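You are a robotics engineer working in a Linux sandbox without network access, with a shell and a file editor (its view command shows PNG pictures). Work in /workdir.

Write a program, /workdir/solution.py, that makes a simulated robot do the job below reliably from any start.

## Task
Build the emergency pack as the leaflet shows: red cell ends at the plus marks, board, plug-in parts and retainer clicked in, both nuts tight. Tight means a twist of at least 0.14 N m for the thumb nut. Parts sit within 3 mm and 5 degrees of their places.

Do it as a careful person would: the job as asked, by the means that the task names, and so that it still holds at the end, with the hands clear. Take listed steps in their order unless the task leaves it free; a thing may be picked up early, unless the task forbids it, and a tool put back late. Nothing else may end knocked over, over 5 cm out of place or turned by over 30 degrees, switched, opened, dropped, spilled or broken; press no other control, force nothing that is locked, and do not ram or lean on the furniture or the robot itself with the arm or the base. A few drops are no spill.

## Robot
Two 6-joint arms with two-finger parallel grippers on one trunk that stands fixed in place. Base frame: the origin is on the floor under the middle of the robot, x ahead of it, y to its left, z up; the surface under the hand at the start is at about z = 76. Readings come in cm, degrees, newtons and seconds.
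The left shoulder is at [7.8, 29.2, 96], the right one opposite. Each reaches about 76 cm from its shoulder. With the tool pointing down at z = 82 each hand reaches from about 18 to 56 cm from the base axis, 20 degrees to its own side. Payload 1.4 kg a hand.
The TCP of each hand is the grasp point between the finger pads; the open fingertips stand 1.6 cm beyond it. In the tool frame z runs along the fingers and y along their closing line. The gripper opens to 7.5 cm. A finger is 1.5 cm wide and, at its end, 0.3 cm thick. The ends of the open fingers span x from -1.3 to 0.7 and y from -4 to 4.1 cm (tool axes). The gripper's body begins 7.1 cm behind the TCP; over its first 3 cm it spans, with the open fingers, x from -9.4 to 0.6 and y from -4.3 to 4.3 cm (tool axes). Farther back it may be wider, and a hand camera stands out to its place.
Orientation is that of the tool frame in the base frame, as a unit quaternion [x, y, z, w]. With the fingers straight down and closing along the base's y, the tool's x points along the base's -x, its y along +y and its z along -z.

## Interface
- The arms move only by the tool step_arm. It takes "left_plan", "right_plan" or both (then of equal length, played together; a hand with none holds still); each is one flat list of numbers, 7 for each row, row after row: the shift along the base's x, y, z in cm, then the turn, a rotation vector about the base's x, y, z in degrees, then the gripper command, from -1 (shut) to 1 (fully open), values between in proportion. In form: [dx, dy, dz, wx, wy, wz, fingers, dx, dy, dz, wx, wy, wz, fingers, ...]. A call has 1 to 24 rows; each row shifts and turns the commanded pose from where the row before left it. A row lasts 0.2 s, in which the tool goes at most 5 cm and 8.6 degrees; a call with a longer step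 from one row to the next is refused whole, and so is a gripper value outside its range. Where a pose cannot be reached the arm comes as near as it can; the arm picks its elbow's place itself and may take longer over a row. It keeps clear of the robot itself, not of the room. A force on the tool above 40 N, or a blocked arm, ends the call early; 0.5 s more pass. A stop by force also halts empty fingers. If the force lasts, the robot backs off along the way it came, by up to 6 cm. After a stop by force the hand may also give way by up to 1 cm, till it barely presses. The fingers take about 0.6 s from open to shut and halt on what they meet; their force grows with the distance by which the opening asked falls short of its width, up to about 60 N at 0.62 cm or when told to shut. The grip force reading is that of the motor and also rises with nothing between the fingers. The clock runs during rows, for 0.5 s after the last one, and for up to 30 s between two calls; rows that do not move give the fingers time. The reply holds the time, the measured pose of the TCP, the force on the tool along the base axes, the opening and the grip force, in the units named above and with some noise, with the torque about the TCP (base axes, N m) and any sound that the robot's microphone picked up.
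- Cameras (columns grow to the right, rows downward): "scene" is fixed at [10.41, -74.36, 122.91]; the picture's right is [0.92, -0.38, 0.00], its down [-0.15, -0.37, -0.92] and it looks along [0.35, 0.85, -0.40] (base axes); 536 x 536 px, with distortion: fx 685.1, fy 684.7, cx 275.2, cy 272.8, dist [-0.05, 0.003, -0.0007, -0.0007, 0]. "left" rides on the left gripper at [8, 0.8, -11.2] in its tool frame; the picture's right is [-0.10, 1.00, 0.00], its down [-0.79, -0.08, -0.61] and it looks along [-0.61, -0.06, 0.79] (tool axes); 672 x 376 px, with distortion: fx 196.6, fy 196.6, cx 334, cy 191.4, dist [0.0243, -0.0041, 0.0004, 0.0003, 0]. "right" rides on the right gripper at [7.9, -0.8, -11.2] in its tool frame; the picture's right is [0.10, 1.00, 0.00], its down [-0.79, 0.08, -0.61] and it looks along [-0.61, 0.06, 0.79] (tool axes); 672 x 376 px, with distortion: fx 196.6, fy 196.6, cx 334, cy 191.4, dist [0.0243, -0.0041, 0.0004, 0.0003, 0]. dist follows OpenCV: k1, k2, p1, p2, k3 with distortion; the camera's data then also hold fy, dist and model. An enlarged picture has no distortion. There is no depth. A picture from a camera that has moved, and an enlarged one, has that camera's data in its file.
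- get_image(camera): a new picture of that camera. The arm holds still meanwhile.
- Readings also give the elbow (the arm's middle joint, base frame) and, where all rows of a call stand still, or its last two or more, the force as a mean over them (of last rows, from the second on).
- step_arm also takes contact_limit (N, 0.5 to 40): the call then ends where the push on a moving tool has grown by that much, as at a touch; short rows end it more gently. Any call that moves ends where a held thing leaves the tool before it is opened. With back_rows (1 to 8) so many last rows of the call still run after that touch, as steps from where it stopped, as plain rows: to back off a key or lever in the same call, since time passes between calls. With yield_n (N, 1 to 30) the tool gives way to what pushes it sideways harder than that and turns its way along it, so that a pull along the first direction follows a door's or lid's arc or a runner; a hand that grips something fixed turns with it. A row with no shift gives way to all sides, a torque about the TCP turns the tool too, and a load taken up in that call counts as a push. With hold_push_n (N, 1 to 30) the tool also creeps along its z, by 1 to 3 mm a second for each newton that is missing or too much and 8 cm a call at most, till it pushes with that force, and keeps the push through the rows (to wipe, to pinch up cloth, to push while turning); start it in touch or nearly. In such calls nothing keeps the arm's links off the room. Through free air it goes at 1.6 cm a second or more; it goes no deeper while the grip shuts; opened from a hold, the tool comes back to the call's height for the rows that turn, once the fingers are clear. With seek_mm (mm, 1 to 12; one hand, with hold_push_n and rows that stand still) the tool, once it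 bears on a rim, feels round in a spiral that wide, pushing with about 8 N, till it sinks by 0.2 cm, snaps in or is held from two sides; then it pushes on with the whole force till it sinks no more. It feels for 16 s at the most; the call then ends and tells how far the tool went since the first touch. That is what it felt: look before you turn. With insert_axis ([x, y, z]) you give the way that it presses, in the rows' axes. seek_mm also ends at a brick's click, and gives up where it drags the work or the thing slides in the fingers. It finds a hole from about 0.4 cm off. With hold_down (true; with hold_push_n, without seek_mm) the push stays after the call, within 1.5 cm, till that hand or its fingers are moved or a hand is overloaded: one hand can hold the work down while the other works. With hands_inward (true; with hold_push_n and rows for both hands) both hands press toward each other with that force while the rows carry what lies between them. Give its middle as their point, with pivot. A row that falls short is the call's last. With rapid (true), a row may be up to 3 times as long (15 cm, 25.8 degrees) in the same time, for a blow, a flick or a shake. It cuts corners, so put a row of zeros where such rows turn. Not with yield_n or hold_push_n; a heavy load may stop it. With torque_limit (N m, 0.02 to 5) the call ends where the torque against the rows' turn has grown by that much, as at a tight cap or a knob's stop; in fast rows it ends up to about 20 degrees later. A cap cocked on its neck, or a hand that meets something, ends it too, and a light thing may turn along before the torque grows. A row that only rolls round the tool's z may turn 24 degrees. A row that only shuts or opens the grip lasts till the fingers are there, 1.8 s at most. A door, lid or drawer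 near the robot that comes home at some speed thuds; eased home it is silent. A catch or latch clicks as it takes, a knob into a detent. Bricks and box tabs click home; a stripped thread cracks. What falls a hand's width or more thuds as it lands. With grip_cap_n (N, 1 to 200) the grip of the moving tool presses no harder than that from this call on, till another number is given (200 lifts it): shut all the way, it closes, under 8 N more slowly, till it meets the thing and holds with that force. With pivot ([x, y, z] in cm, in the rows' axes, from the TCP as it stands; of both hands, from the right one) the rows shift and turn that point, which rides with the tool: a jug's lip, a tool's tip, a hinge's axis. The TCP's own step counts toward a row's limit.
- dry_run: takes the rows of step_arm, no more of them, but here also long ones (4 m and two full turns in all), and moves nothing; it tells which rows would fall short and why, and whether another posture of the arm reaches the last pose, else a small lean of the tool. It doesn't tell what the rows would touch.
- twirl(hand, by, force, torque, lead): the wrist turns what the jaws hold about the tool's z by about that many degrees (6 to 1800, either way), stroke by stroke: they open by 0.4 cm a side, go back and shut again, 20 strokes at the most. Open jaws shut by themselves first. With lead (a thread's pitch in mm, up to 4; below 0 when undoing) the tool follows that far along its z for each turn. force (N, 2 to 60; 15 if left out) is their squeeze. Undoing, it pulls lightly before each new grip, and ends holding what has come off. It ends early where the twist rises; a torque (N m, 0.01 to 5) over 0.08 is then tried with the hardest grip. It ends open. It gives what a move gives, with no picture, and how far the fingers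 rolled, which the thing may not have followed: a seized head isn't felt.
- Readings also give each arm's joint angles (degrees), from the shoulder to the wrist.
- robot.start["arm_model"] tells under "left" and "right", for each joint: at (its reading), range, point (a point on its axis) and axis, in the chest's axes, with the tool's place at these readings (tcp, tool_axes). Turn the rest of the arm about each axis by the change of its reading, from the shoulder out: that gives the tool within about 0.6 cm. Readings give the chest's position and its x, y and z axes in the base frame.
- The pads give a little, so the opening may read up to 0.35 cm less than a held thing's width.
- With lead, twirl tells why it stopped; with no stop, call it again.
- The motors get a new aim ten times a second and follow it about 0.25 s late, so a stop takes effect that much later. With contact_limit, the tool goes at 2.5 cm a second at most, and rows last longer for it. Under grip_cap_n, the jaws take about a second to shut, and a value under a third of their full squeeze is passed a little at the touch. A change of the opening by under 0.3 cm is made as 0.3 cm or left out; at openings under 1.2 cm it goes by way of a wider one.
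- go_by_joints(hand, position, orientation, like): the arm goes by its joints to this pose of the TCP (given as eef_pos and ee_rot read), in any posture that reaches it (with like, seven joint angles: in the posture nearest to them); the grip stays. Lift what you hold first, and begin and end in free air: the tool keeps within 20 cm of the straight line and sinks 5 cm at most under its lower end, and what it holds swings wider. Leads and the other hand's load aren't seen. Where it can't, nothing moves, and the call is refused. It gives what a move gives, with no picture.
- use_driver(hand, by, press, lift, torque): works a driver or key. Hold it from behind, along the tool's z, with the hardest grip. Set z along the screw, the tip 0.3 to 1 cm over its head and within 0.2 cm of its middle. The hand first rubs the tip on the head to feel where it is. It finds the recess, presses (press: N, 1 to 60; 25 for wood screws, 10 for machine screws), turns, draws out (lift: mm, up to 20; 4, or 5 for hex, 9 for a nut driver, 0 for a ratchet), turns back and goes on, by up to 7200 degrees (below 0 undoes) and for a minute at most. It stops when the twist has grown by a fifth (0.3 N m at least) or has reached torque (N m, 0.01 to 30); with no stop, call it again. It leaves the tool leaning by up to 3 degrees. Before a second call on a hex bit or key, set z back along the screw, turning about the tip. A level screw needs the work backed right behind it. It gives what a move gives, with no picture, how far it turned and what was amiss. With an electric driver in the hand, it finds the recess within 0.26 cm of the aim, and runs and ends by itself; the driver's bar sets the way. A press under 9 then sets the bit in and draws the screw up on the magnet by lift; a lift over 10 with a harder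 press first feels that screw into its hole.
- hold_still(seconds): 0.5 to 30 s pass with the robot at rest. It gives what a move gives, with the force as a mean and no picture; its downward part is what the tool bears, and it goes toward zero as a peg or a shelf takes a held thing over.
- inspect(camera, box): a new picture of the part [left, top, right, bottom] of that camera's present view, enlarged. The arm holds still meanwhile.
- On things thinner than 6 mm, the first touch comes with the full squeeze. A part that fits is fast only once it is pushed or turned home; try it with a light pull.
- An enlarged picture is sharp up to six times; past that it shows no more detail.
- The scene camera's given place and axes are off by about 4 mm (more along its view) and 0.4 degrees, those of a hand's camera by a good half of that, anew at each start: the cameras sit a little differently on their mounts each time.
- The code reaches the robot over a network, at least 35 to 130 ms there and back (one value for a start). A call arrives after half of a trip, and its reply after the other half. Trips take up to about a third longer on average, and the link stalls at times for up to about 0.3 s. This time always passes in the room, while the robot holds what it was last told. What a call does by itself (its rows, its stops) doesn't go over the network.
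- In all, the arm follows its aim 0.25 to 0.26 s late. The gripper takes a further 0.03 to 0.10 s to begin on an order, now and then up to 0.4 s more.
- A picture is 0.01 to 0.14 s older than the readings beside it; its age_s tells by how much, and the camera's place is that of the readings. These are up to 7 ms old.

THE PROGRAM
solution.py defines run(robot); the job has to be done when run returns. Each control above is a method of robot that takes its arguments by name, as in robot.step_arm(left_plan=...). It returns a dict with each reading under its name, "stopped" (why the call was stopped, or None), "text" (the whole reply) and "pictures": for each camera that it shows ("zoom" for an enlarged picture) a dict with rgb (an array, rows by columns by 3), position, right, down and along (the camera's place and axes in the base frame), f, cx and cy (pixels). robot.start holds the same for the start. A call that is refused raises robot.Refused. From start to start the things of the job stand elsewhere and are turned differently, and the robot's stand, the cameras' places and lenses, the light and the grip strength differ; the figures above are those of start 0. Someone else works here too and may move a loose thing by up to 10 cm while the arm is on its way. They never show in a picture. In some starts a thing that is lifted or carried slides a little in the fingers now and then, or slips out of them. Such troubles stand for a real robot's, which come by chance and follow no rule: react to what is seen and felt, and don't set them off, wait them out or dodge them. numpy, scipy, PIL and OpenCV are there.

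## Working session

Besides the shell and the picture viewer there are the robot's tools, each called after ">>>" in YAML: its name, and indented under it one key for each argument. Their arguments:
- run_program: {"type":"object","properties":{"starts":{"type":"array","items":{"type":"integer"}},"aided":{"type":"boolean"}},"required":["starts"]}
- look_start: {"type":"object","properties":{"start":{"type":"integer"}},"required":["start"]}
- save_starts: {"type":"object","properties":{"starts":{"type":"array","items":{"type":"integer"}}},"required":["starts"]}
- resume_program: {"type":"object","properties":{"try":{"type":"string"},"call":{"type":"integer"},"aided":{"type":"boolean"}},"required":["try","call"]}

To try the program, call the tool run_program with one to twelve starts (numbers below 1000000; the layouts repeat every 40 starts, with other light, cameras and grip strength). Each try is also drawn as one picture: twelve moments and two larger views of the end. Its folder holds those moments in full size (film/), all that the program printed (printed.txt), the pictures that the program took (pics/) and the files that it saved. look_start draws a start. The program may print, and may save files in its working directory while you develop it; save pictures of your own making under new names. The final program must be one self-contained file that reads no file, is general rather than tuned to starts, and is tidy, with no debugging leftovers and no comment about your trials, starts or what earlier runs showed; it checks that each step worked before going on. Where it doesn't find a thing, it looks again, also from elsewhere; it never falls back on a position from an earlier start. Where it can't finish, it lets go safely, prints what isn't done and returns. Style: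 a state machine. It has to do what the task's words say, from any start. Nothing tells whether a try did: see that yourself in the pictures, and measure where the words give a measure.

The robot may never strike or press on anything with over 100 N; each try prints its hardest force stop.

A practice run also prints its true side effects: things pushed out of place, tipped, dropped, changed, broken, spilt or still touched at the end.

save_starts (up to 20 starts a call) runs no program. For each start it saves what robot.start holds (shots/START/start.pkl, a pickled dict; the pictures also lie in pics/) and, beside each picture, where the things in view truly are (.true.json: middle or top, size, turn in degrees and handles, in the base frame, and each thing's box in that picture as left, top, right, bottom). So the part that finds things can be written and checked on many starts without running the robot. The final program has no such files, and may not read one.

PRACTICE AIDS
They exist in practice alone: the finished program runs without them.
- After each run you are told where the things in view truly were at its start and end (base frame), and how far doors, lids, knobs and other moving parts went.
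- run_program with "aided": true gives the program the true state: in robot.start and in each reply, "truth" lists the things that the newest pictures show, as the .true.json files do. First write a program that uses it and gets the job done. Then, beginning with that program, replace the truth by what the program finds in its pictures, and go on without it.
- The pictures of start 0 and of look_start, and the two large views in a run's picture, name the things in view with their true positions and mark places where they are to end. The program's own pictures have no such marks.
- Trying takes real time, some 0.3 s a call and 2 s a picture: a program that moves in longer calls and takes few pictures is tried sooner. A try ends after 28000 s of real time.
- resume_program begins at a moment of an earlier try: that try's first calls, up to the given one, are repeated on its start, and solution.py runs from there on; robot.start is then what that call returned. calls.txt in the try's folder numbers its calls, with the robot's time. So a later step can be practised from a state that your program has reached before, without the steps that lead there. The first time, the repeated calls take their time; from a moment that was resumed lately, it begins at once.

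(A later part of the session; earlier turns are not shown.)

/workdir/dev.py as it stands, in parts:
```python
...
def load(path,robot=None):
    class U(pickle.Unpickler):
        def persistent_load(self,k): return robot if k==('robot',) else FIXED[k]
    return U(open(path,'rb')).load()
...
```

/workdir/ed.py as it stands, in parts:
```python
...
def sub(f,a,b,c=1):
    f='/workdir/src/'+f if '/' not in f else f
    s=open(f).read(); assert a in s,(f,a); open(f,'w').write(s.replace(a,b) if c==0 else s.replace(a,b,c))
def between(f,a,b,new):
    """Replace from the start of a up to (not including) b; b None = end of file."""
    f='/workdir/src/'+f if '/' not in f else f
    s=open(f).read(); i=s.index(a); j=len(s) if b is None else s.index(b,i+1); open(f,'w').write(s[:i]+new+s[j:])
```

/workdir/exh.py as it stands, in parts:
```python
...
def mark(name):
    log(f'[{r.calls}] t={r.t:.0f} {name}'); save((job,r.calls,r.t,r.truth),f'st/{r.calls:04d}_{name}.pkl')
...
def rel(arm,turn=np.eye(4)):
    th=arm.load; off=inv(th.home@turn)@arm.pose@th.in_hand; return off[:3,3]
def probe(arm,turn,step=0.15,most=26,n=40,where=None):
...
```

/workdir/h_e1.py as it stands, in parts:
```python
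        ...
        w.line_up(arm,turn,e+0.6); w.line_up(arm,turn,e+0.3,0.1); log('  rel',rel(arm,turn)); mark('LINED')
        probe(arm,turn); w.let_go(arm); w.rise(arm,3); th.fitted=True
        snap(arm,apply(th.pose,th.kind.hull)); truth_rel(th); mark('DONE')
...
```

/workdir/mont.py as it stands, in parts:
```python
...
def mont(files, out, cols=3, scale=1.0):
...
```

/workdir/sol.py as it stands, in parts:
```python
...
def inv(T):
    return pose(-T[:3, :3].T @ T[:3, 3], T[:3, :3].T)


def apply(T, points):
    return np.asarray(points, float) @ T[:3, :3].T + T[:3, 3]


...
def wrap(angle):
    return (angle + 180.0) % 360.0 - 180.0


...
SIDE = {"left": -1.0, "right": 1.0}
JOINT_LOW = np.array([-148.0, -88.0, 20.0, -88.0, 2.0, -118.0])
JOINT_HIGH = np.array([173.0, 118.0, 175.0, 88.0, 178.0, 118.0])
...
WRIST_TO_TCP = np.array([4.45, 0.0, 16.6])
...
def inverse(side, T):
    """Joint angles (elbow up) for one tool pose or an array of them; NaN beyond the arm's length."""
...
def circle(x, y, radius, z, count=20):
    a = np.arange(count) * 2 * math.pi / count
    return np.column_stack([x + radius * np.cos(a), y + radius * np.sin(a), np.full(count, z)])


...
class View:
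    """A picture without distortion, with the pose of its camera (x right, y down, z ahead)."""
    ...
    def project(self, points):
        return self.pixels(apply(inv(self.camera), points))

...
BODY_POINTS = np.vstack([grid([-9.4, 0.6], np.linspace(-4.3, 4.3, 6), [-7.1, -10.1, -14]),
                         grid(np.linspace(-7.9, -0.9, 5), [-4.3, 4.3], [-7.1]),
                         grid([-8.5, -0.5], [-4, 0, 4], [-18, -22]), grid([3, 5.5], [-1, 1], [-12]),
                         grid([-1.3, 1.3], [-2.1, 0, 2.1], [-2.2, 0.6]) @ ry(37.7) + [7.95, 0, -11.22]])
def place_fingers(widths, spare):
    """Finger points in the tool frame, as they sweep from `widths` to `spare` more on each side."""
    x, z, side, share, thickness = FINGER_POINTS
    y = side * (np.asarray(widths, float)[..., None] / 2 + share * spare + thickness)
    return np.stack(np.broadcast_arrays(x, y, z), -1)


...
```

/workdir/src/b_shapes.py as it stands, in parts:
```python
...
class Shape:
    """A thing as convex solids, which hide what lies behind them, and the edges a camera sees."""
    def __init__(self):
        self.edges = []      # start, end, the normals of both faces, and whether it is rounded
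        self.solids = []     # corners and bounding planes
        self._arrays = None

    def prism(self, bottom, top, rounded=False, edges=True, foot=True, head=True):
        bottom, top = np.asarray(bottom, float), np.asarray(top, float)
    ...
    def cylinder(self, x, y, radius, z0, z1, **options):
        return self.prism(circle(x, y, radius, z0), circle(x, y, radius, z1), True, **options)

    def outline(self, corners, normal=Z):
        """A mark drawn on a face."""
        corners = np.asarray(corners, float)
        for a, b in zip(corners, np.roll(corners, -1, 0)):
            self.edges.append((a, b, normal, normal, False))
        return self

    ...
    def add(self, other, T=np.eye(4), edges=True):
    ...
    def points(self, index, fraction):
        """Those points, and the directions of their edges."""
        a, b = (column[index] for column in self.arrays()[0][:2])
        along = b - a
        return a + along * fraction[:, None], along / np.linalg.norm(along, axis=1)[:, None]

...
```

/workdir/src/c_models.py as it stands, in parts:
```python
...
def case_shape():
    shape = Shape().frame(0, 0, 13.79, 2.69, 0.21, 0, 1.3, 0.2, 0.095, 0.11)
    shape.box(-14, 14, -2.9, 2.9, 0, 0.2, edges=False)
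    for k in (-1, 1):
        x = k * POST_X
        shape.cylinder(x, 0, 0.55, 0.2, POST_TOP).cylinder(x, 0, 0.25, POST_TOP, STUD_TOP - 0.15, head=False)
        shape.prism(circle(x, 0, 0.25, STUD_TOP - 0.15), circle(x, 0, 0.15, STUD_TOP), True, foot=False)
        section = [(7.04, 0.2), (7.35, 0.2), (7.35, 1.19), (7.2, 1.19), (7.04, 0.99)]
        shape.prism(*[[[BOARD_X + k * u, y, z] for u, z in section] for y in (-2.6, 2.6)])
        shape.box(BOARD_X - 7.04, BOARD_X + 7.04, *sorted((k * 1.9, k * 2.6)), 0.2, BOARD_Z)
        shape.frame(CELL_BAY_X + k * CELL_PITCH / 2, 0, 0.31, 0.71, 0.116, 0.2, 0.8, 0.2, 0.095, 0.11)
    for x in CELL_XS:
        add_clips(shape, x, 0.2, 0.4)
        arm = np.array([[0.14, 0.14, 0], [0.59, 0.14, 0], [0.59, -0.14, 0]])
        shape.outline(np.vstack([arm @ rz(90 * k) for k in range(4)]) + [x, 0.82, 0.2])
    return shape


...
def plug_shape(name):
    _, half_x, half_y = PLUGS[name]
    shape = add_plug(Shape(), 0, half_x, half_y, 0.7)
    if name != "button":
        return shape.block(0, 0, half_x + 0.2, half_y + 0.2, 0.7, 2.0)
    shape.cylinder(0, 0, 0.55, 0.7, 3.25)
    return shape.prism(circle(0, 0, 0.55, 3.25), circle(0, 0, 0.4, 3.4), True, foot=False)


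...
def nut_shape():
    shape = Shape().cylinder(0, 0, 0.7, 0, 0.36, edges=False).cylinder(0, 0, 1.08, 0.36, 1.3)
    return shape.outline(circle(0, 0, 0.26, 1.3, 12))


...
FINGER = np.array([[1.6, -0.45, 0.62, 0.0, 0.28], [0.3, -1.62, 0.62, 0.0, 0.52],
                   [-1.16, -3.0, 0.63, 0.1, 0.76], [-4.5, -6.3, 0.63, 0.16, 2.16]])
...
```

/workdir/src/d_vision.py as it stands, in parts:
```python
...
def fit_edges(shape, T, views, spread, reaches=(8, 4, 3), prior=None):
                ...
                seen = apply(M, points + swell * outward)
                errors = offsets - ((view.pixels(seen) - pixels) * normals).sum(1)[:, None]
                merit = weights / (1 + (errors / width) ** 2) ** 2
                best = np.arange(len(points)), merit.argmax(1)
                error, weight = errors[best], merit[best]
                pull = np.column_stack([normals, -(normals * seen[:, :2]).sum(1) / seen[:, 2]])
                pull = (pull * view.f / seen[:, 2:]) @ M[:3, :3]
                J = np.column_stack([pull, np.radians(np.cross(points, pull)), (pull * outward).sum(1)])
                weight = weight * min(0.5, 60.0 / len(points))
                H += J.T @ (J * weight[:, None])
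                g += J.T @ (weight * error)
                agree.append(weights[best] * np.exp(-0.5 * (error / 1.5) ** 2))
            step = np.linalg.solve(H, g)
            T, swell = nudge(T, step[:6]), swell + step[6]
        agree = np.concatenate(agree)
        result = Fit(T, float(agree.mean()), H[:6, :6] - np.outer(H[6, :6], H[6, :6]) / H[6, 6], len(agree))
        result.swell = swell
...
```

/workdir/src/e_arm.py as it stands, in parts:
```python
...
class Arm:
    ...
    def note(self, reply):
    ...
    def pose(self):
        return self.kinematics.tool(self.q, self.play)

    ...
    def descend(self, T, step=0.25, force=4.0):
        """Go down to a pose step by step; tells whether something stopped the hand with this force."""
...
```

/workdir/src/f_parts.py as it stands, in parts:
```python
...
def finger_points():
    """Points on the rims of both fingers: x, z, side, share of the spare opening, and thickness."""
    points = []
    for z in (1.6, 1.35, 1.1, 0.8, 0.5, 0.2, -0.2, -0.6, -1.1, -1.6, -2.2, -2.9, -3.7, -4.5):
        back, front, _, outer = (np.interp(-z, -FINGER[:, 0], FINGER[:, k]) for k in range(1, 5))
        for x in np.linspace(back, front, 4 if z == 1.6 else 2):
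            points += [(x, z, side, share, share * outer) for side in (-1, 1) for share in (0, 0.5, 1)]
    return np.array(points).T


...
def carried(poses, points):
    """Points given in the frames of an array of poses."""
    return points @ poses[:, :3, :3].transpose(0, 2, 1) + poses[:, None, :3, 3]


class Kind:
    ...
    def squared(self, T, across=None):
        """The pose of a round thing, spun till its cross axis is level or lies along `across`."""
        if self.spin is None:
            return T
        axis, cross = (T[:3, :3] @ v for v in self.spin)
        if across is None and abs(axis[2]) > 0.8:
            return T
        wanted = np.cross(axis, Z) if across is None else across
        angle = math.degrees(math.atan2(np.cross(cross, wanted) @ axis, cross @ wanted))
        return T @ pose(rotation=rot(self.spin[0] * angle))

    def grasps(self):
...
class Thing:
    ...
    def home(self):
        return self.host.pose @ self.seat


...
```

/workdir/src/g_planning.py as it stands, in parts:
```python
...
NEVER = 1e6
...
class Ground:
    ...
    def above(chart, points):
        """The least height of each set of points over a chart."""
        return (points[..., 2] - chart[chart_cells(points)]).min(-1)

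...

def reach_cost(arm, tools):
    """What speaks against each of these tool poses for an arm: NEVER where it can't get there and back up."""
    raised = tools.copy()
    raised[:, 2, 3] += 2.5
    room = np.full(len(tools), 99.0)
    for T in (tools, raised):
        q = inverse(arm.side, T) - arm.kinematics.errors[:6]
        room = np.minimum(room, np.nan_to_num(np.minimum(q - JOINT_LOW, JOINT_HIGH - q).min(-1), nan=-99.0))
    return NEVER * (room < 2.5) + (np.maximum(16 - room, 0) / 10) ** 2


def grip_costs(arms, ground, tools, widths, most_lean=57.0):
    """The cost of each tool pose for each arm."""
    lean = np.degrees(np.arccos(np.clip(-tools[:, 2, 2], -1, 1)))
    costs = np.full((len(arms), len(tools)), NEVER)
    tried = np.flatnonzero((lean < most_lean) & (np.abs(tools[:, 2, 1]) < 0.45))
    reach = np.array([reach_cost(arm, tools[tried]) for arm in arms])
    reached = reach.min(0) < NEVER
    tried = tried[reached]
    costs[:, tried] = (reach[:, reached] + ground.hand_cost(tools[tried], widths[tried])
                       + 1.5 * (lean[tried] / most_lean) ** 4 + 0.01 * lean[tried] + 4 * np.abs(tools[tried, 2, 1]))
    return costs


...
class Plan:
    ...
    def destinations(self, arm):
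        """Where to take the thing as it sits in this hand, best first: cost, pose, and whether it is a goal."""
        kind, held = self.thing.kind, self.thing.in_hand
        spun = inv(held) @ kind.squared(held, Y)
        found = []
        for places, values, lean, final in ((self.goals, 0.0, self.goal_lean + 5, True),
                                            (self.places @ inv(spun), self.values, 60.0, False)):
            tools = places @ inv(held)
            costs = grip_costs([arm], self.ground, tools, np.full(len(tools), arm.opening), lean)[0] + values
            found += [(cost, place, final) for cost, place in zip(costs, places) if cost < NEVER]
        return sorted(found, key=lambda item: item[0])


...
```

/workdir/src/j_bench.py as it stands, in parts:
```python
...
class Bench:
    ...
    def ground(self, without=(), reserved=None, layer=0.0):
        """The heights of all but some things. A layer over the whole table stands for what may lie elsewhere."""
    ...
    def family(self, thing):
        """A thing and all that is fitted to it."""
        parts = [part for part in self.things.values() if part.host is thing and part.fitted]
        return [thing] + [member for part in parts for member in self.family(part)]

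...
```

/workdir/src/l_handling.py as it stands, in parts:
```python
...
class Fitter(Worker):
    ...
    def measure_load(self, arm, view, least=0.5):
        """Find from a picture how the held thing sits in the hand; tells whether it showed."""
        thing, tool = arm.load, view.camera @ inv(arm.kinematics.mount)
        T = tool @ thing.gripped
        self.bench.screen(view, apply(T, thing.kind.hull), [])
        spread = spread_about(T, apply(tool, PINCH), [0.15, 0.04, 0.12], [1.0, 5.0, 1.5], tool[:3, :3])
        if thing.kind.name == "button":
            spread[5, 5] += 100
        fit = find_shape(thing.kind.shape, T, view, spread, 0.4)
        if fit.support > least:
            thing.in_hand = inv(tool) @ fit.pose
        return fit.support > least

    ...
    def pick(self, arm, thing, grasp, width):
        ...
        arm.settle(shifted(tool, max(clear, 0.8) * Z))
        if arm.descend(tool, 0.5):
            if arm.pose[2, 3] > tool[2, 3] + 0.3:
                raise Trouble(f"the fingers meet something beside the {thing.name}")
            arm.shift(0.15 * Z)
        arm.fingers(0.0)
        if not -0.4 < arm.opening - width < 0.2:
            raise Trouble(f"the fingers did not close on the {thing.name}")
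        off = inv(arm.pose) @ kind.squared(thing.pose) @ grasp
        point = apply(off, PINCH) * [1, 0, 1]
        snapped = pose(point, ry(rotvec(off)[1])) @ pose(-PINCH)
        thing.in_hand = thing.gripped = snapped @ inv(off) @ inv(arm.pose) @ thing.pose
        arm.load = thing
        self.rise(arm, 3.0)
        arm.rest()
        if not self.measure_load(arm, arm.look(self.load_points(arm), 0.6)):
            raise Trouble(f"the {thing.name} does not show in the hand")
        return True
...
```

```bash
cd /workdir; cut -c1-260 runs/020_start0/log.txt | grep -v '^  plan'
```

```text
resumed /workdir/runs/019_start0/st/0556_DONE.pkl State.FINISH
  pick left cost 9.0 width 2.30 lean/y (5, 114) q [ -8.  27. 123.  35.  89.  16.]
    1 mains s0.84 n231 sw-0.015 moved [-0.02  0.18 -0.03] [-0.2  0.4 -0.9]
    2 held_mains s0.76 n240 sw-0.022 moved [-0.03  0.    0.06] [-0.   0.1 -0.3]
  opening 2.2
  dest False 8.9 [30.   43.   76.55] lean/y (5, 180) q [-40.  28. 122.  34.  86.  49.]
    3 held_mains s0.79 n242 sw-0.019 moved [-0.02  0.    0.04] [ 0.2  0.8 -0.2]
[617] t=770 PUT
  pick left cost 5.6 width 2.30 lean/y (40, 180) q [-51.  55.  92.  66.  66.  32.]
    4 mains s0.79 n194 sw-0.013 moved [ 0.06 -0.03 -0.03] [-0.2  0.2  0.1]
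    5 held_mains s0.84 n158 sw-0.004 moved [-0.05 -0.01 -0.03] [ 0.   1.7 -0.6]
  opening 2.17
  dest False 4.5 [30. 44. 76.] lean/y (52, 180) q [ -5.  18. 145.  10. 142.  81.]
    6 held_mains s0.76 n159 sw-0.019 moved [-0.07  0.    0.03] [-0.   0.  -0.6]
[644] t=800 PUT
  pick left cost 0.1 width 2.30 lean/y (5, -180) q [-36.  21. 128.  29.  94.  54.]
    7 mains s0.76 n162 sw-0.017 moved [ 0.15 -0.02 -0.04] [ 0.3  0.3 -0.5]
    8 held_mains s0.74 n126 sw-0.041 moved [-0.07  0.03  0.1 ] [-0.2  2.1 -0.2]
  opening 2.2
  dest True 0.1 [40.32 -4.71 76.8 ] lean/y (7, 0) q [ 47.  61.  54.  60.  85. -43.]
    9 held_mains s0.75 n95 sw-0.029 moved [-0.06  0.02  0.07] [-0.1  0.6 -0.1]
    10 board s0.89 n481 sw-0.005 moved [ 0.16  0.09 -0.08] [0.2 0.  0.2]
    11 held_mains s0.74 n105 sw-0.021 moved [-0.04  0.02  0.06] [-0.2  0.5 -0.1]
    12 board s0.92 n530 sw-0.002 moved [-0.09 -0.16  0.02] [-0.2  0.1 -0.2]
  rel [-0.04  0.04  0.97]
[677] t=835 LINED
   #691 step_arm {} F [1.4, -1.7, 18.3] o 2.2 z 79.5 | heard: snap
  probe 0.85:-1 0.69:-1 0.64:0 0.52:1 0.26:0 0.14:0 0.12:5 0.10:6 0.07:6 0.02:10 0.00:10 -0.03:13 -0.07:15 -0.21:17* | xy [ 0.25 -0.01] F [ 3.4 -3.7 17.4]
  eased [ 0.16 -0.03 -0.03] [-1.5  0.8  1.8]
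  truth in case mains [10.4  0.   1.9] want [10.4 -0.   1.9] yaw 181.0 tilt 0 case [39.2, 5.8, 78.5] -90.0
[697] t=851 DONE
  pick left cost 9.3 width 1.80 lean/y (0, 55) q [ 23.  27. 122.  32.  90. -12.]
    14 lamp s0.65 n163 sw-0.012 moved [-0.19 -0.07 -0.03] [-0.2 -0.3  0.2]
    15 held_lamp s0.78 n124 sw-0.020 moved [0.   0.   0.03] [-0.4 -1.8 -0.2]
  opening 1.68
  dest False 9.4 [32.   19.   76.55] lean/y (2, 0) q [ 29.  24. 126.  31.  91. -61.]
    16 held_lamp s0.79 n124 sw-0.022 moved [ 0.   -0.    0.03] [-0.4 -1.5 -0.3]
[728] t=882 PUT
  pick left cost 6.0 width 1.80 lean/y (50, 0) q [ -3.  24. 137.  23.  40. -95.]
    17 lamp s0.69 n145 sw-0.013 moved [ 0.05  0.12 -0.12] [-1.3  0.   0. ]
    18 held_lamp s0.92 n65 sw-0.011 moved [0.   0.   0.04] [ 0.   1.7 -0.2]
  opening 1.68
  dest False 4.2 [32. 44. 76.] lean/y (38, 0) q [  2.  30. 138.  14. 128. -88.]
    19 held_lamp s0.59 n62 sw-0.001 moved [0.02 0.   0.01] [ 0.1 -0.8 -0.2]
[754] t=912 PUT
  pick left cost 0.3 width 1.80 lean/y (5, 180) q [-33.  23. 124.  31.  94.  57.]
    20 lamp s0.63 n134 sw-0.020 moved [ 0.1  -0.06 -0.05] [ 0.2  0.1 -0.5]
    21 held_lamp s0.60 n97 sw-0.010 moved [0.02 0.   0.02] [-0.1  2.  -0.3]
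  opening 1.68
  dest True 0.1 [40.38 -2.77 76.75] lean/y (7, 0) q [ 45.  57.  61.  57.  85. -44.]
    22 held_lamp s0.78 n71 sw-0.041 moved [ 0.01 -0.03  0.08] [ 0.2  3.7 -0.1]
    23 board s0.86 n553 sw-0.003 moved [ 0.13  0.19 -0.06] [0.  0.1 0.3]
    24 held_lamp s0.69 n79 sw-0.019 moved [ 0.03 -0.01  0.06] [0.2 0.2 0.1]
    25 board s0.89 n595 sw-0.003 moved [-0.12 -0.13  0.04] [-0.2  0.  -0.1]
  rel [-0.03 -0.09  1.03]
[785] t=949 LINED
   #797 step_arm {} F [-0.4, 0.3, 10.0] o 1.68 z 79.77 | heard: snap
  probe 0.96:-1 0.85:0 0.75:0 0.68:2 0.55:0 0.27:0 0.16:1 0.13:4 0.11:8 0.11:7 0.04:12 -0.07:10* | xy [ 0.17 -0.01] F [-4.   2.5  9.5]
  eased [ 0.15 -0.03 -0.01] [-8.1  5.7  2.5]
  truth in case lamp [8.4 0.  1.9] want [ 8.4 -0.   1.9] yaw 181.0 tilt 0 case [39.2, 5.8, 78.5] -90.0
[802] t=963 DONE
  pick left cost 9.7 width 1.10 lean/y (15, 78) q [28. 66. 47. 52. 94. 16.]
    27 button s0.83 n162 sw-0.018 moved [-0.27 -0.13 -0.1 ] [ 0.6  0.6 -0.4]
    28 held_button s0.85 n126 sw-0.018 moved [-0.04  0.01  0.07] [ 1.4  0.3 -0.4]
  opening 0.94
  dest False 9.6 [30.   43.7  76.55] lean/y (15, 180) q [-25.  16. 137.  21. 104.  64.]
    29 held_button s0.86 n125 sw-0.018 moved [-0.05  0.01  0.07] [ 1.5  0.3 -0.4]
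[832] t=995 PUT
  pick left cost 5.6 width 1.10 lean/y (50, -180) q [ -2.  20. 143.  15. 140.  88.]
    30 button s0.88 n164 sw-0.009 moved [-0.29  0.05 -0.08] [-0.1 -1.   0.2]
    31 held_button s0.91 n95 sw-0.000 moved [ 0.06 -0.    0.02] [0.3 0.2 0.1]
  opening 0.94
  dest False 3.8 [30. 44. 76.] lean/y (40, 0) q [  3.  27. 143.  12. 130. -86.]
  dest False 3.8 [30. 44. 76.] lean/y (40, 180) q [-50.  52.  93.  67.  66.  32.]
    32 held_button s0.97 n97 sw0.002 moved [0.07 0.   0.02] [-0.1  0.5 -0.1]
[858] t=1025 PUT
  pick left cost 0.0 width 1.10 lean/y (0, -177) q [-38.  22. 126.  33.  90.  56.]
    33 button s0.82 n155 sw-0.003 moved [-0.02 -0.06 -0.02] [-0.1  0.3  5.8]
    34 held_button s0.70 n89 sw-0.007 moved [ 0.05 -0.    0.05] [ -0.1  -0.4 -16.1]
  opening 0.94
  dest True 0.0 [40.38 -0.71 76.72] lean/y (1, -16) q [ 46.  57.  62.  62.  90. -59.]
    35 held_button s0.86 n59 sw-0.002 moved [ 0.07 -0.    0.03] [  0.2  -0.2 -10.5]
    36 board s0.83 n608 sw-0.004 moved [ 0.09  0.1  -0.07] [ 0.  -0.2  0. ]
    37 held_button s0.80 n67 sw-0.004 moved [ 0.06 -0.    0.04] [  0.2  -0.3 -11.5]
    38 board s0.85 n510 sw-0.005 moved [-0.12 -0.13  0.02] [-0.   0.1 -0.1]
  rel [ 0.04 -0.06  0.95]
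[893] t=1062 LINED
   #907 step_arm {} F [0.5, -3.4, 21.2] o 0.94 z 80.07 | heard: snap
  probe 0.94:2 0.76:0 0.70:2 0.62:2 0.58:6 0.56:8 0.54:11 0.51:10 0.46:11 0.45:14 0.38:19 0.34:20 0.29:23 -0.14:22* | xy [ 0.34 -0.1 ] F [ 1.4 -4.4 21.5]
  eased [ 0.27 -0.15  0.13] [-1.6  0.6  0.8]
  truth in case button [ 6.4  -0.11  2.6 ] want [6.4 0.  2.6] yaw 4.0 tilt 0 case [39.2, 5.8, 78.5] -89.0
[914] t=1079 DONE
  pick left cost 2.1 width 1.45 lean/y (8, 44) q [61. 66. 47. 59. 92. 14.]
    40 cell 1 s0.84 n162 sw0.004 moved [0.09 0.05 0.06] [-0.2  2.9 -0.2]
    41 held_cell 1 s0.81 n107 sw-0.015 moved [-0.07 -0.    0.05] [-0.1 -2.2 -0.6]
  opening 1.29
Traceback (most recent call last):
  File "<string>", line 17, in <module>
  File "<string>", line 45, in carry
sol.Trouble: no dest

END calls 930 t=1094 cpu=31 real=368
```

```bash
cd /workdir && cat > tmp/n7.py <<'E'
import dev; from dev import *; from mont import mont
B=pickle.load(open('runs/020_start0/body.pkl','rb')); ims=[]
for pic,T,op in B:
    C=pose(np.array(pic['position'])+[1.1,0,0],np.column_stack([pic['right'],pic['down'],pic['along']])); v=View(pic,C)
    im=np.clip(255*(v.rgb[:,:,::-1]/255.)**0.55,0,255).astype(np.uint8).copy()
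    for P,col in ((BODY_POINTS,(255,0,255)),(place_fingers(op,0)[::3],(0,255,0))):
        for u,w in v.project(apply(T,P)): cv2.circle(im,(int(u),int(w)),2,col,-1)
    ims.append(im); print(im.shape)
mont(ims,'tmp/a.png',3,1)
E
./py tmp/n7.py
```

```text
(536, 536, 3)
(536, 536, 3)
(536, 536, 3)
(536, 536, 3)
(536, 536, 3)
(536, 536, 3)
```

View /workdir/tmp/a.png

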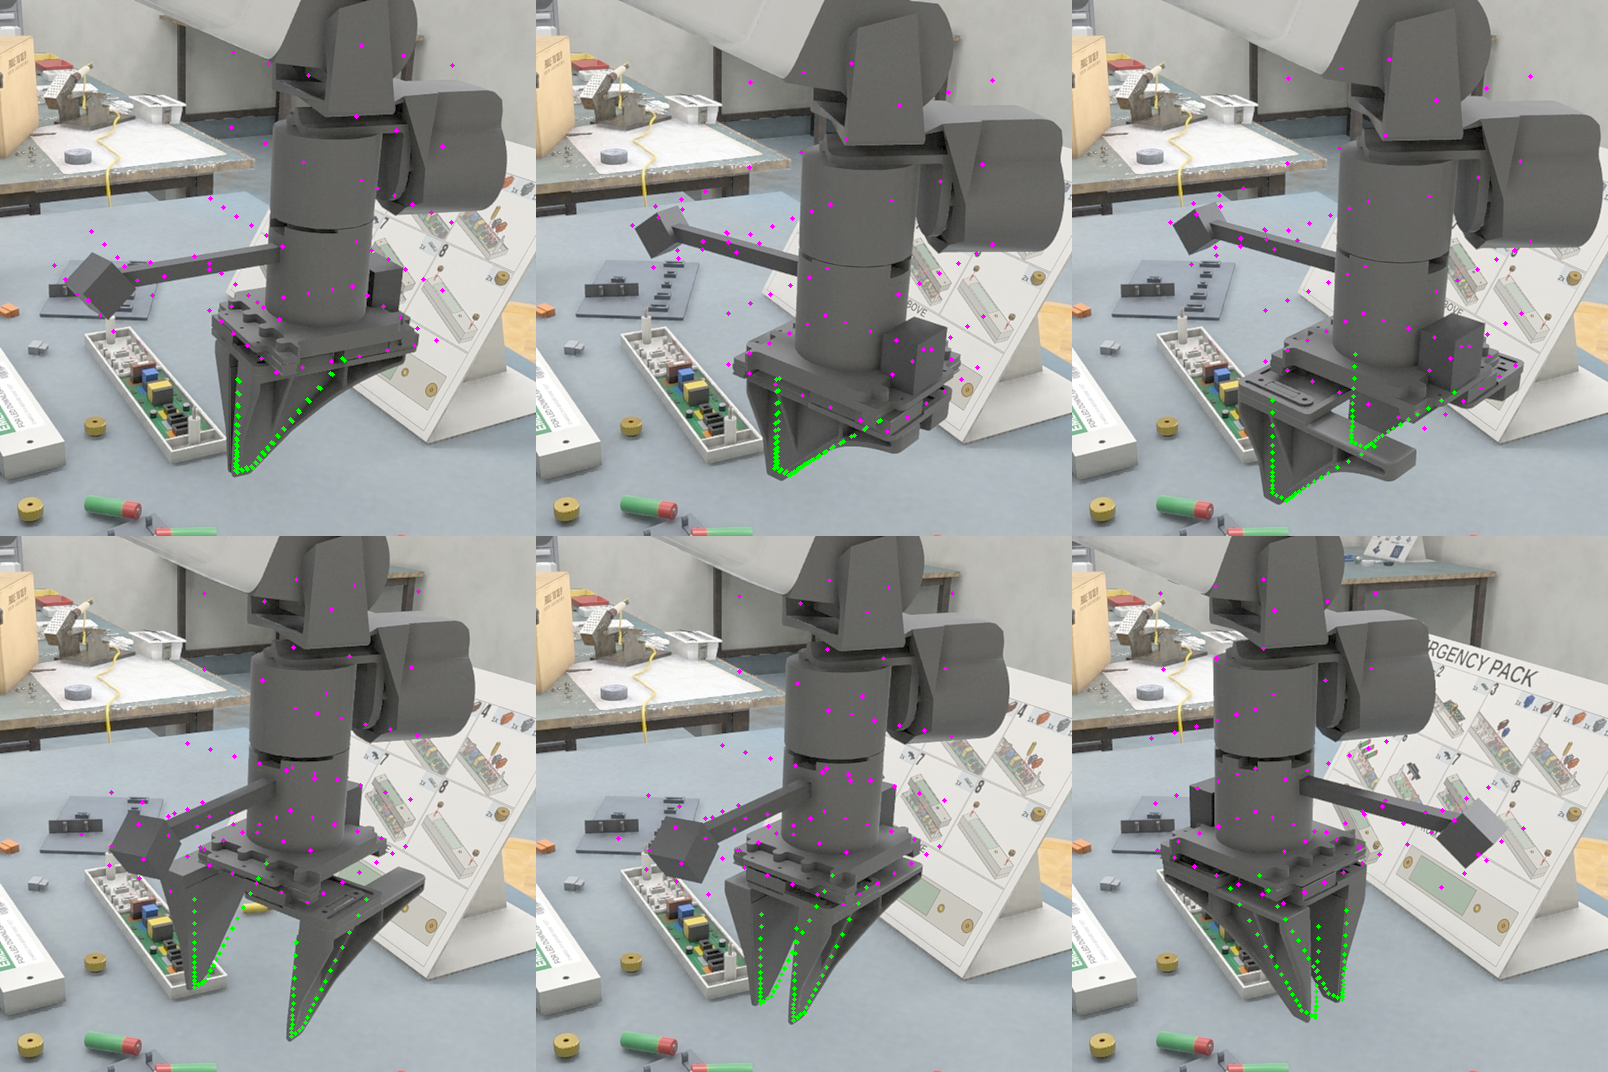

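```bash
cd /workdir && python3 - <<'E'
from ed import *
between('f_parts.py','    for z in (1.6, 1.35','    return np.array(points).T','''    for z in (1.6, 1.35, 1.1, 0.8, 0.5, 0.2, -0.2, -0.6, -1.1, -1.6, -2.2, -2.9, -3.6, -4.3, -5.0, -5.8):
        back, front, _, outer = (np.interp(-z, -FINGER[:, 0], FINGER[:, k]) for k in range(1, 5))
        back = min(back, np.interp(-z, [-1.6, 5.8], [0.0, -9.5]))
        for x in np.linspace(back, front, 4 if z == 1.6 else 2):
            points += [(x, z, side, share, share * outer) for side in (-1, 1) for share in (0, 0.5, 1)]
''')
sub('f_parts.py','''        angle = math.degrees(math.atan2(np.cross(cross, wanted) @ axis, cross @ wanted))
''','''        angle = math.degrees(math.atan2(np.cross(cross, wanted) @ axis, cross @ wanted))
        angle = angle if across is None else wrap(2 * angle) / 2
''')
sub('b_shapes.py','''        self._arrays = None

    def prism''','''        self.round_from = math.inf       # above this height a spin about z makes no difference to it
        self._arrays = None

    def prism''')
sub('c_models.py','''    shape.cylinder(0, 0, 0.55, 0.7, 3.25)
''','''    shape.cylinder(0, 0, 0.55, 0.7, 3.25).round_from = 0.69
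''')
sub('c_models.py','''    return shape.outline(circle(0, 0, 0.26, 1.3, 12))''','''    shape.round_from = 0.0
    return shape.outline(circle(0, 0, 0.26, 1.3, 12))''')
sub('d_vision.py','''                weight = weight * min(''','''                J[points[:, 2] >= shape.round_from, 5] = 0
                weight = weight * min(''')
sub('j_bench.py','''        shape = Shape()
        for member in self.family(thing):
            shape.add(member.kind.shape, inv(thing.pose) @ member.pose)
        return shape
''','''        shape, family = Shape(), self.family(thing)
        for member in family:
            shape.add(member.kind.shape, inv(thing.pose) @ member.pose)
        return shape if family[1:] else thing.kind.shape
''')
sub('j_bench.py','spread[5, 5] += 100','spread[5, 5] += 25'); sub('l_handling.py','spread[5, 5] += 100','spread[5, 5] += 16')
sub('l_handling.py','''        off = inv(arm.pose) @ kind.squared(thing.pose) @ grasp
''','''        thing.seen = kind.squared(thing.pose) if kind.name == "cell" else thing.pose
        off = inv(arm.pose) @ kind.squared(thing.pose) @ grasp
''')
between('g_planning.py','def reach_cost(','def grip_costs','''def reach_cost(arm, ground, tools):
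    """What speaks against each of these tool poses for an arm: NEVER where it can't get there and back up."""
    raised = tools.copy()
    raised[:, 2, 3] += 2.5
    room = np.full(len(tools), 99.0)
    for T in (raised, tools):
        q = inverse(arm.side, T) - arm.kinematics.errors[:6]
        room = np.minimum(room, np.nan_to_num(np.minimum(q - JOINT_LOW, JOINT_HIGH - q).min(-1), nan=-99.0))
    azimuth, pitch = np.radians(np.nan_to_num([SIDE[arm.side] * q[:, 0], q[:, 1:4].sum(1)]))
    axis = np.column_stack([np.cos(pitch) * np.cos(azimuth), np.cos(pitch) * np.sin(azimuth), -np.sin(pitch)])
    motor = carried(tools, -WRIST_TO_TCP[None]) - axis[:, None] * np.array([[0], [4.5], [9]]) - 4 * Z
    return NEVER * ((room < 2.5) | (ground.above(ground.wide, motor) < 0.5)) + (np.maximum(16 - room, 0) / 10) ** 2


''')
sub('g_planning.py','reach_cost(arm, tools[tried])','reach_cost(arm, ground, tools[tried])'); sub('j_bench.py','reach_cost(arm, tools)','reach_cost(arm, ground, tools)')
sub('g_planning.py','''            tools = places @ inv(held)
''','''            tools = pose(0.12 * Z) @ places @ inv(held)
''')
sub('/workdir/h_e1.py',"        probe(arm,turn); w","""        if th.kind.name=='nut':
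            log('  contact',arm.descend(th.home@turn@inv(th.in_hand),0.15),rel(arm,turn),arm.force); mark('ON')
            for k in range(3):
                arm.note(r.twirl(hand=arm.side,by=1800,force=15,torque=0.2,lead=0.8)); log('  ',rel(arm,turn),arm.force,arm.opening)
            arm.grip=arm.opening
        else: probe(arm,turn,most=26 if th.name!='cover' else 12)
        w""")
E
python3 build.py; echo "{'hook':'/workdir/h_e1.py','resume':'/workdir/runs/020_start0/st/0914_DONE.pkl','parts':['cell 1','cell 2','cell 3','retainer','cover','nut 1']}" > cfg.txt
```

```text
2097 lines
```

>>> resume_program:
  try: "020_start0"
  call: 914
  aided: true

```text
start 0: the program ran to its end; ended at 1132 s after 60 calls; force stops 0; side effects: em cell0 is still touched; em case is still touched; em lamp does not stay where it was left; em test does not stay where it was left; em set does not stay where it was left; em mains does not stay where it was left; picture: runs/021_start0/film.png
truly, at the start (base frame, cm): pack case middle [39.2, 5.8, 78.5], turned -90.0 degrees; battery cell middle [28.8, -13.8, 77.0], turned -136.0 degrees; battery cell middle [32.8, -20.2, 77.3], turned 76.0 degrees; battery cell middle [47.4, -28.1, 76.7], turned -54.0 degrees; pack cover middle [23.3, 9.3, 77.3], turned 94.0 degrees; control board middle [51.4, -9.4, 77.0], turned 81.0 degrees; fuse carrier middle [46.2, 42.2, 77.1], turned -42.0 degrees; current selector middle [24.9, 32.3, 76.6], turned 60.0 degrees; test button middle [51.8, 4.7, 76.5], turned -12.0 degrees; lamp terminal middle [30.6, 19.8, 76.5], turned -35.0 degrees; mains terminal middle [29.5, 31.7, 76.5], turned -156.0 degrees; cell retainer middle [38.3, 32.8, 77.5], turned 163.0 degrees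; thumb nut middle [31.4, -0.1, 76.6], turned -91.0 degrees; thumb nut middle [22.3, -11.1, 76.6], turned -122.0 degrees; cell rest middle [29.9, -22.1, 76.8], turned -81.0 degrees; kitting block middle [43.8, 35.4, 76.6], turned -117.0 degrees
truly, at the end (base frame, cm): pack case middle [39.3, 6.1, 81.7], turned -89.0 degrees; battery cell middle [39.0, 16.3, 79.7], turned -89.0 degrees; battery cell middle [32.8, -20.2, 77.3], turned 76.0 degrees; battery cell middle [47.4, -28.1, 76.7], turned -54.0 degrees; pack cover middle [23.3, 9.3, 77.3], turned 94.0 degrees; control board middle [39.4, 1.6, 81.2], turned -88.0 degrees; fuse carrier middle [39.3, 7.4, 81.0], turned 92.0 degrees; current selector middle [39.4, 5.2, 81.2], turned -88.0 degrees; test button middle [39.5, -0.3, 82.4], turned -84.0 degrees; lamp terminal middle [39.6, -2.3, 81.8], turned 92.0 degrees; mains terminal middle [39.6, -4.3, 82.0], turned 92.0 degrees; cell retainer middle [39.2, 33.0, 77.6], turned 163.0 degrees; thumb nut middle [31.4, -0.1, 76.6], turned -91.0 degrees; thumb nut middle [22.3, -11.1, 76.6], turned -122.0 degrees; kitting block middle [44.2, 35.4, 76.6], turned -116.0 degrees; leaflet middle [69.0, 6.9, 89.3], turned -87.0 degrees
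```

```bash
cd /workdir; cut -c1-360 runs/021_start0/log.txt | grep -v '^  plan'
```

```text
resumed /workdir/runs/020_start0/st/0914_DONE.pkl State.FINISH
  pick left cost 2.1 width 1.45 lean/y (8, 44) q [61. 66. 47. 59. 92. 14.]
    1 cell 1 s0.87 n158 sw-0.005 moved [ 0.12 -0.1  -0.04] [ 0.8 -0.4  0.2]
    2 held_cell 1 s0.79 n109 sw0.000 moved [-0.   -0.01 -0.02] [ 0.2 -0.7 -0.7]
  opening 1.29
  dest True 1.5 [40.25 15.96 76.83] lean/y (1, 90) q [20. 44. 92. 46. 90. 19.]
    3 held_cell 1 s0.84 n77 sw-0.004 moved [-0.01 -0.02  0.01] [ 0.  -0.2 -0.3]
    4 case s0.79 n784 sw0.002 moved [-0.07  0.09  0.11] [ 0.2 -0.   0. ]
    5 held_cell 1 s0.85 n82 sw-0.004 moved [ 0.   -0.02  0.01] [ 0.  -0.3 -0.1]
    6 case s0.79 n754 sw0.001 moved [0.03 0.04 0.03] [-0.1 -0.   0. ]
  rel [0.05 0.01 1.13]
[944] t=1109 LINED
  probe 1.02:-0 0.95:0 0.84:0 0.61:0 0.47:-2 0.38:-0 0.18:1 -0.05:0 -0.19:0 -0.33:-0 -0.39:2 -0.44:6 -0.48:8 -0.51:11 -0.53:11 -0.57:17 -0.63:19 -0.68:22 -0.78:26 -0.85:28 | xy [-0.12 -0.27] F [ 0.5  1.2 27.9]
  eased [-0.01  0.01 -0.45] [0.9 0.4 1.6]
  truth in case cell 1 [-10.21  -0.22   1.5 ] want [-10.3   -0.01   1.13] yaw 0.0 tilt 3 case [39.3, 6.1, 81.7] -89.0
[971] t=1130 DONE
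  pick right cost 5.4 width 1.45 lean/y (1, 76) q [ 15.  29. 116.  35.  90.  29.]
   dry: row 14, 15, 16, 22 (row 14: joint 4 at its end (1 is at the shoulder); short by 2.0 cm and 2.0 degrees; another posture of the arm reaches the last po
   dry: row 9, 10, 11, 12, 13, 14, 15, 16, 17, 18, 19, 20, 22 (row 9: joint 4 at its end (1 is at the shoulder); short by 1.1 cm and 1.0 degrees; another post
   dry: row 15, 16, 17, 18, 19, 20, 21 (row 15: joint 4 at its end (1 is at the shoulder); short by 1.1 cm and 1.0 degrees; another posture of the arm reaches
Traceback (most recent call last):
  File "<string>", line 16, in <module>
  File "<string>", line 16, in take
  File "/workdir/sol.py", line 1973, in pick
    if not self.hover(arm, kind.squared(thing.pose) @ grasp):
           ~~~~~~~~~~^^^^^^^^^^^^^^^^^^^^^^^^^^^^^^^^^^^^^^^
  File "/workdir/sol.py", line 1937, in hover
    return self.travel(arm, arm.kinematics.tool(raised_reading(arm, tool, height), arm.play))
           ~~~~~~~~~~~^^^^^^^^^^^^^^^^^^^^^^^^^^^^^^^^^^^^^^^^^^^^^^^^^^^^^^^^^^^^^^^^^^^^^^^
  File "/workdir/sol.py", line 1772, in travel
    self.park(self.other(arm))
    ~~~~~~~~~^^^^^^^^^^^^^^^^^
  File "/workdir/sol.py", line 1786, in park
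    raise Trouble(f"the {arm.side} arm finds no way out")
sol.Trouble: the left arm finds no way out

END calls 974 t=1130 cpu=5 real=63
```

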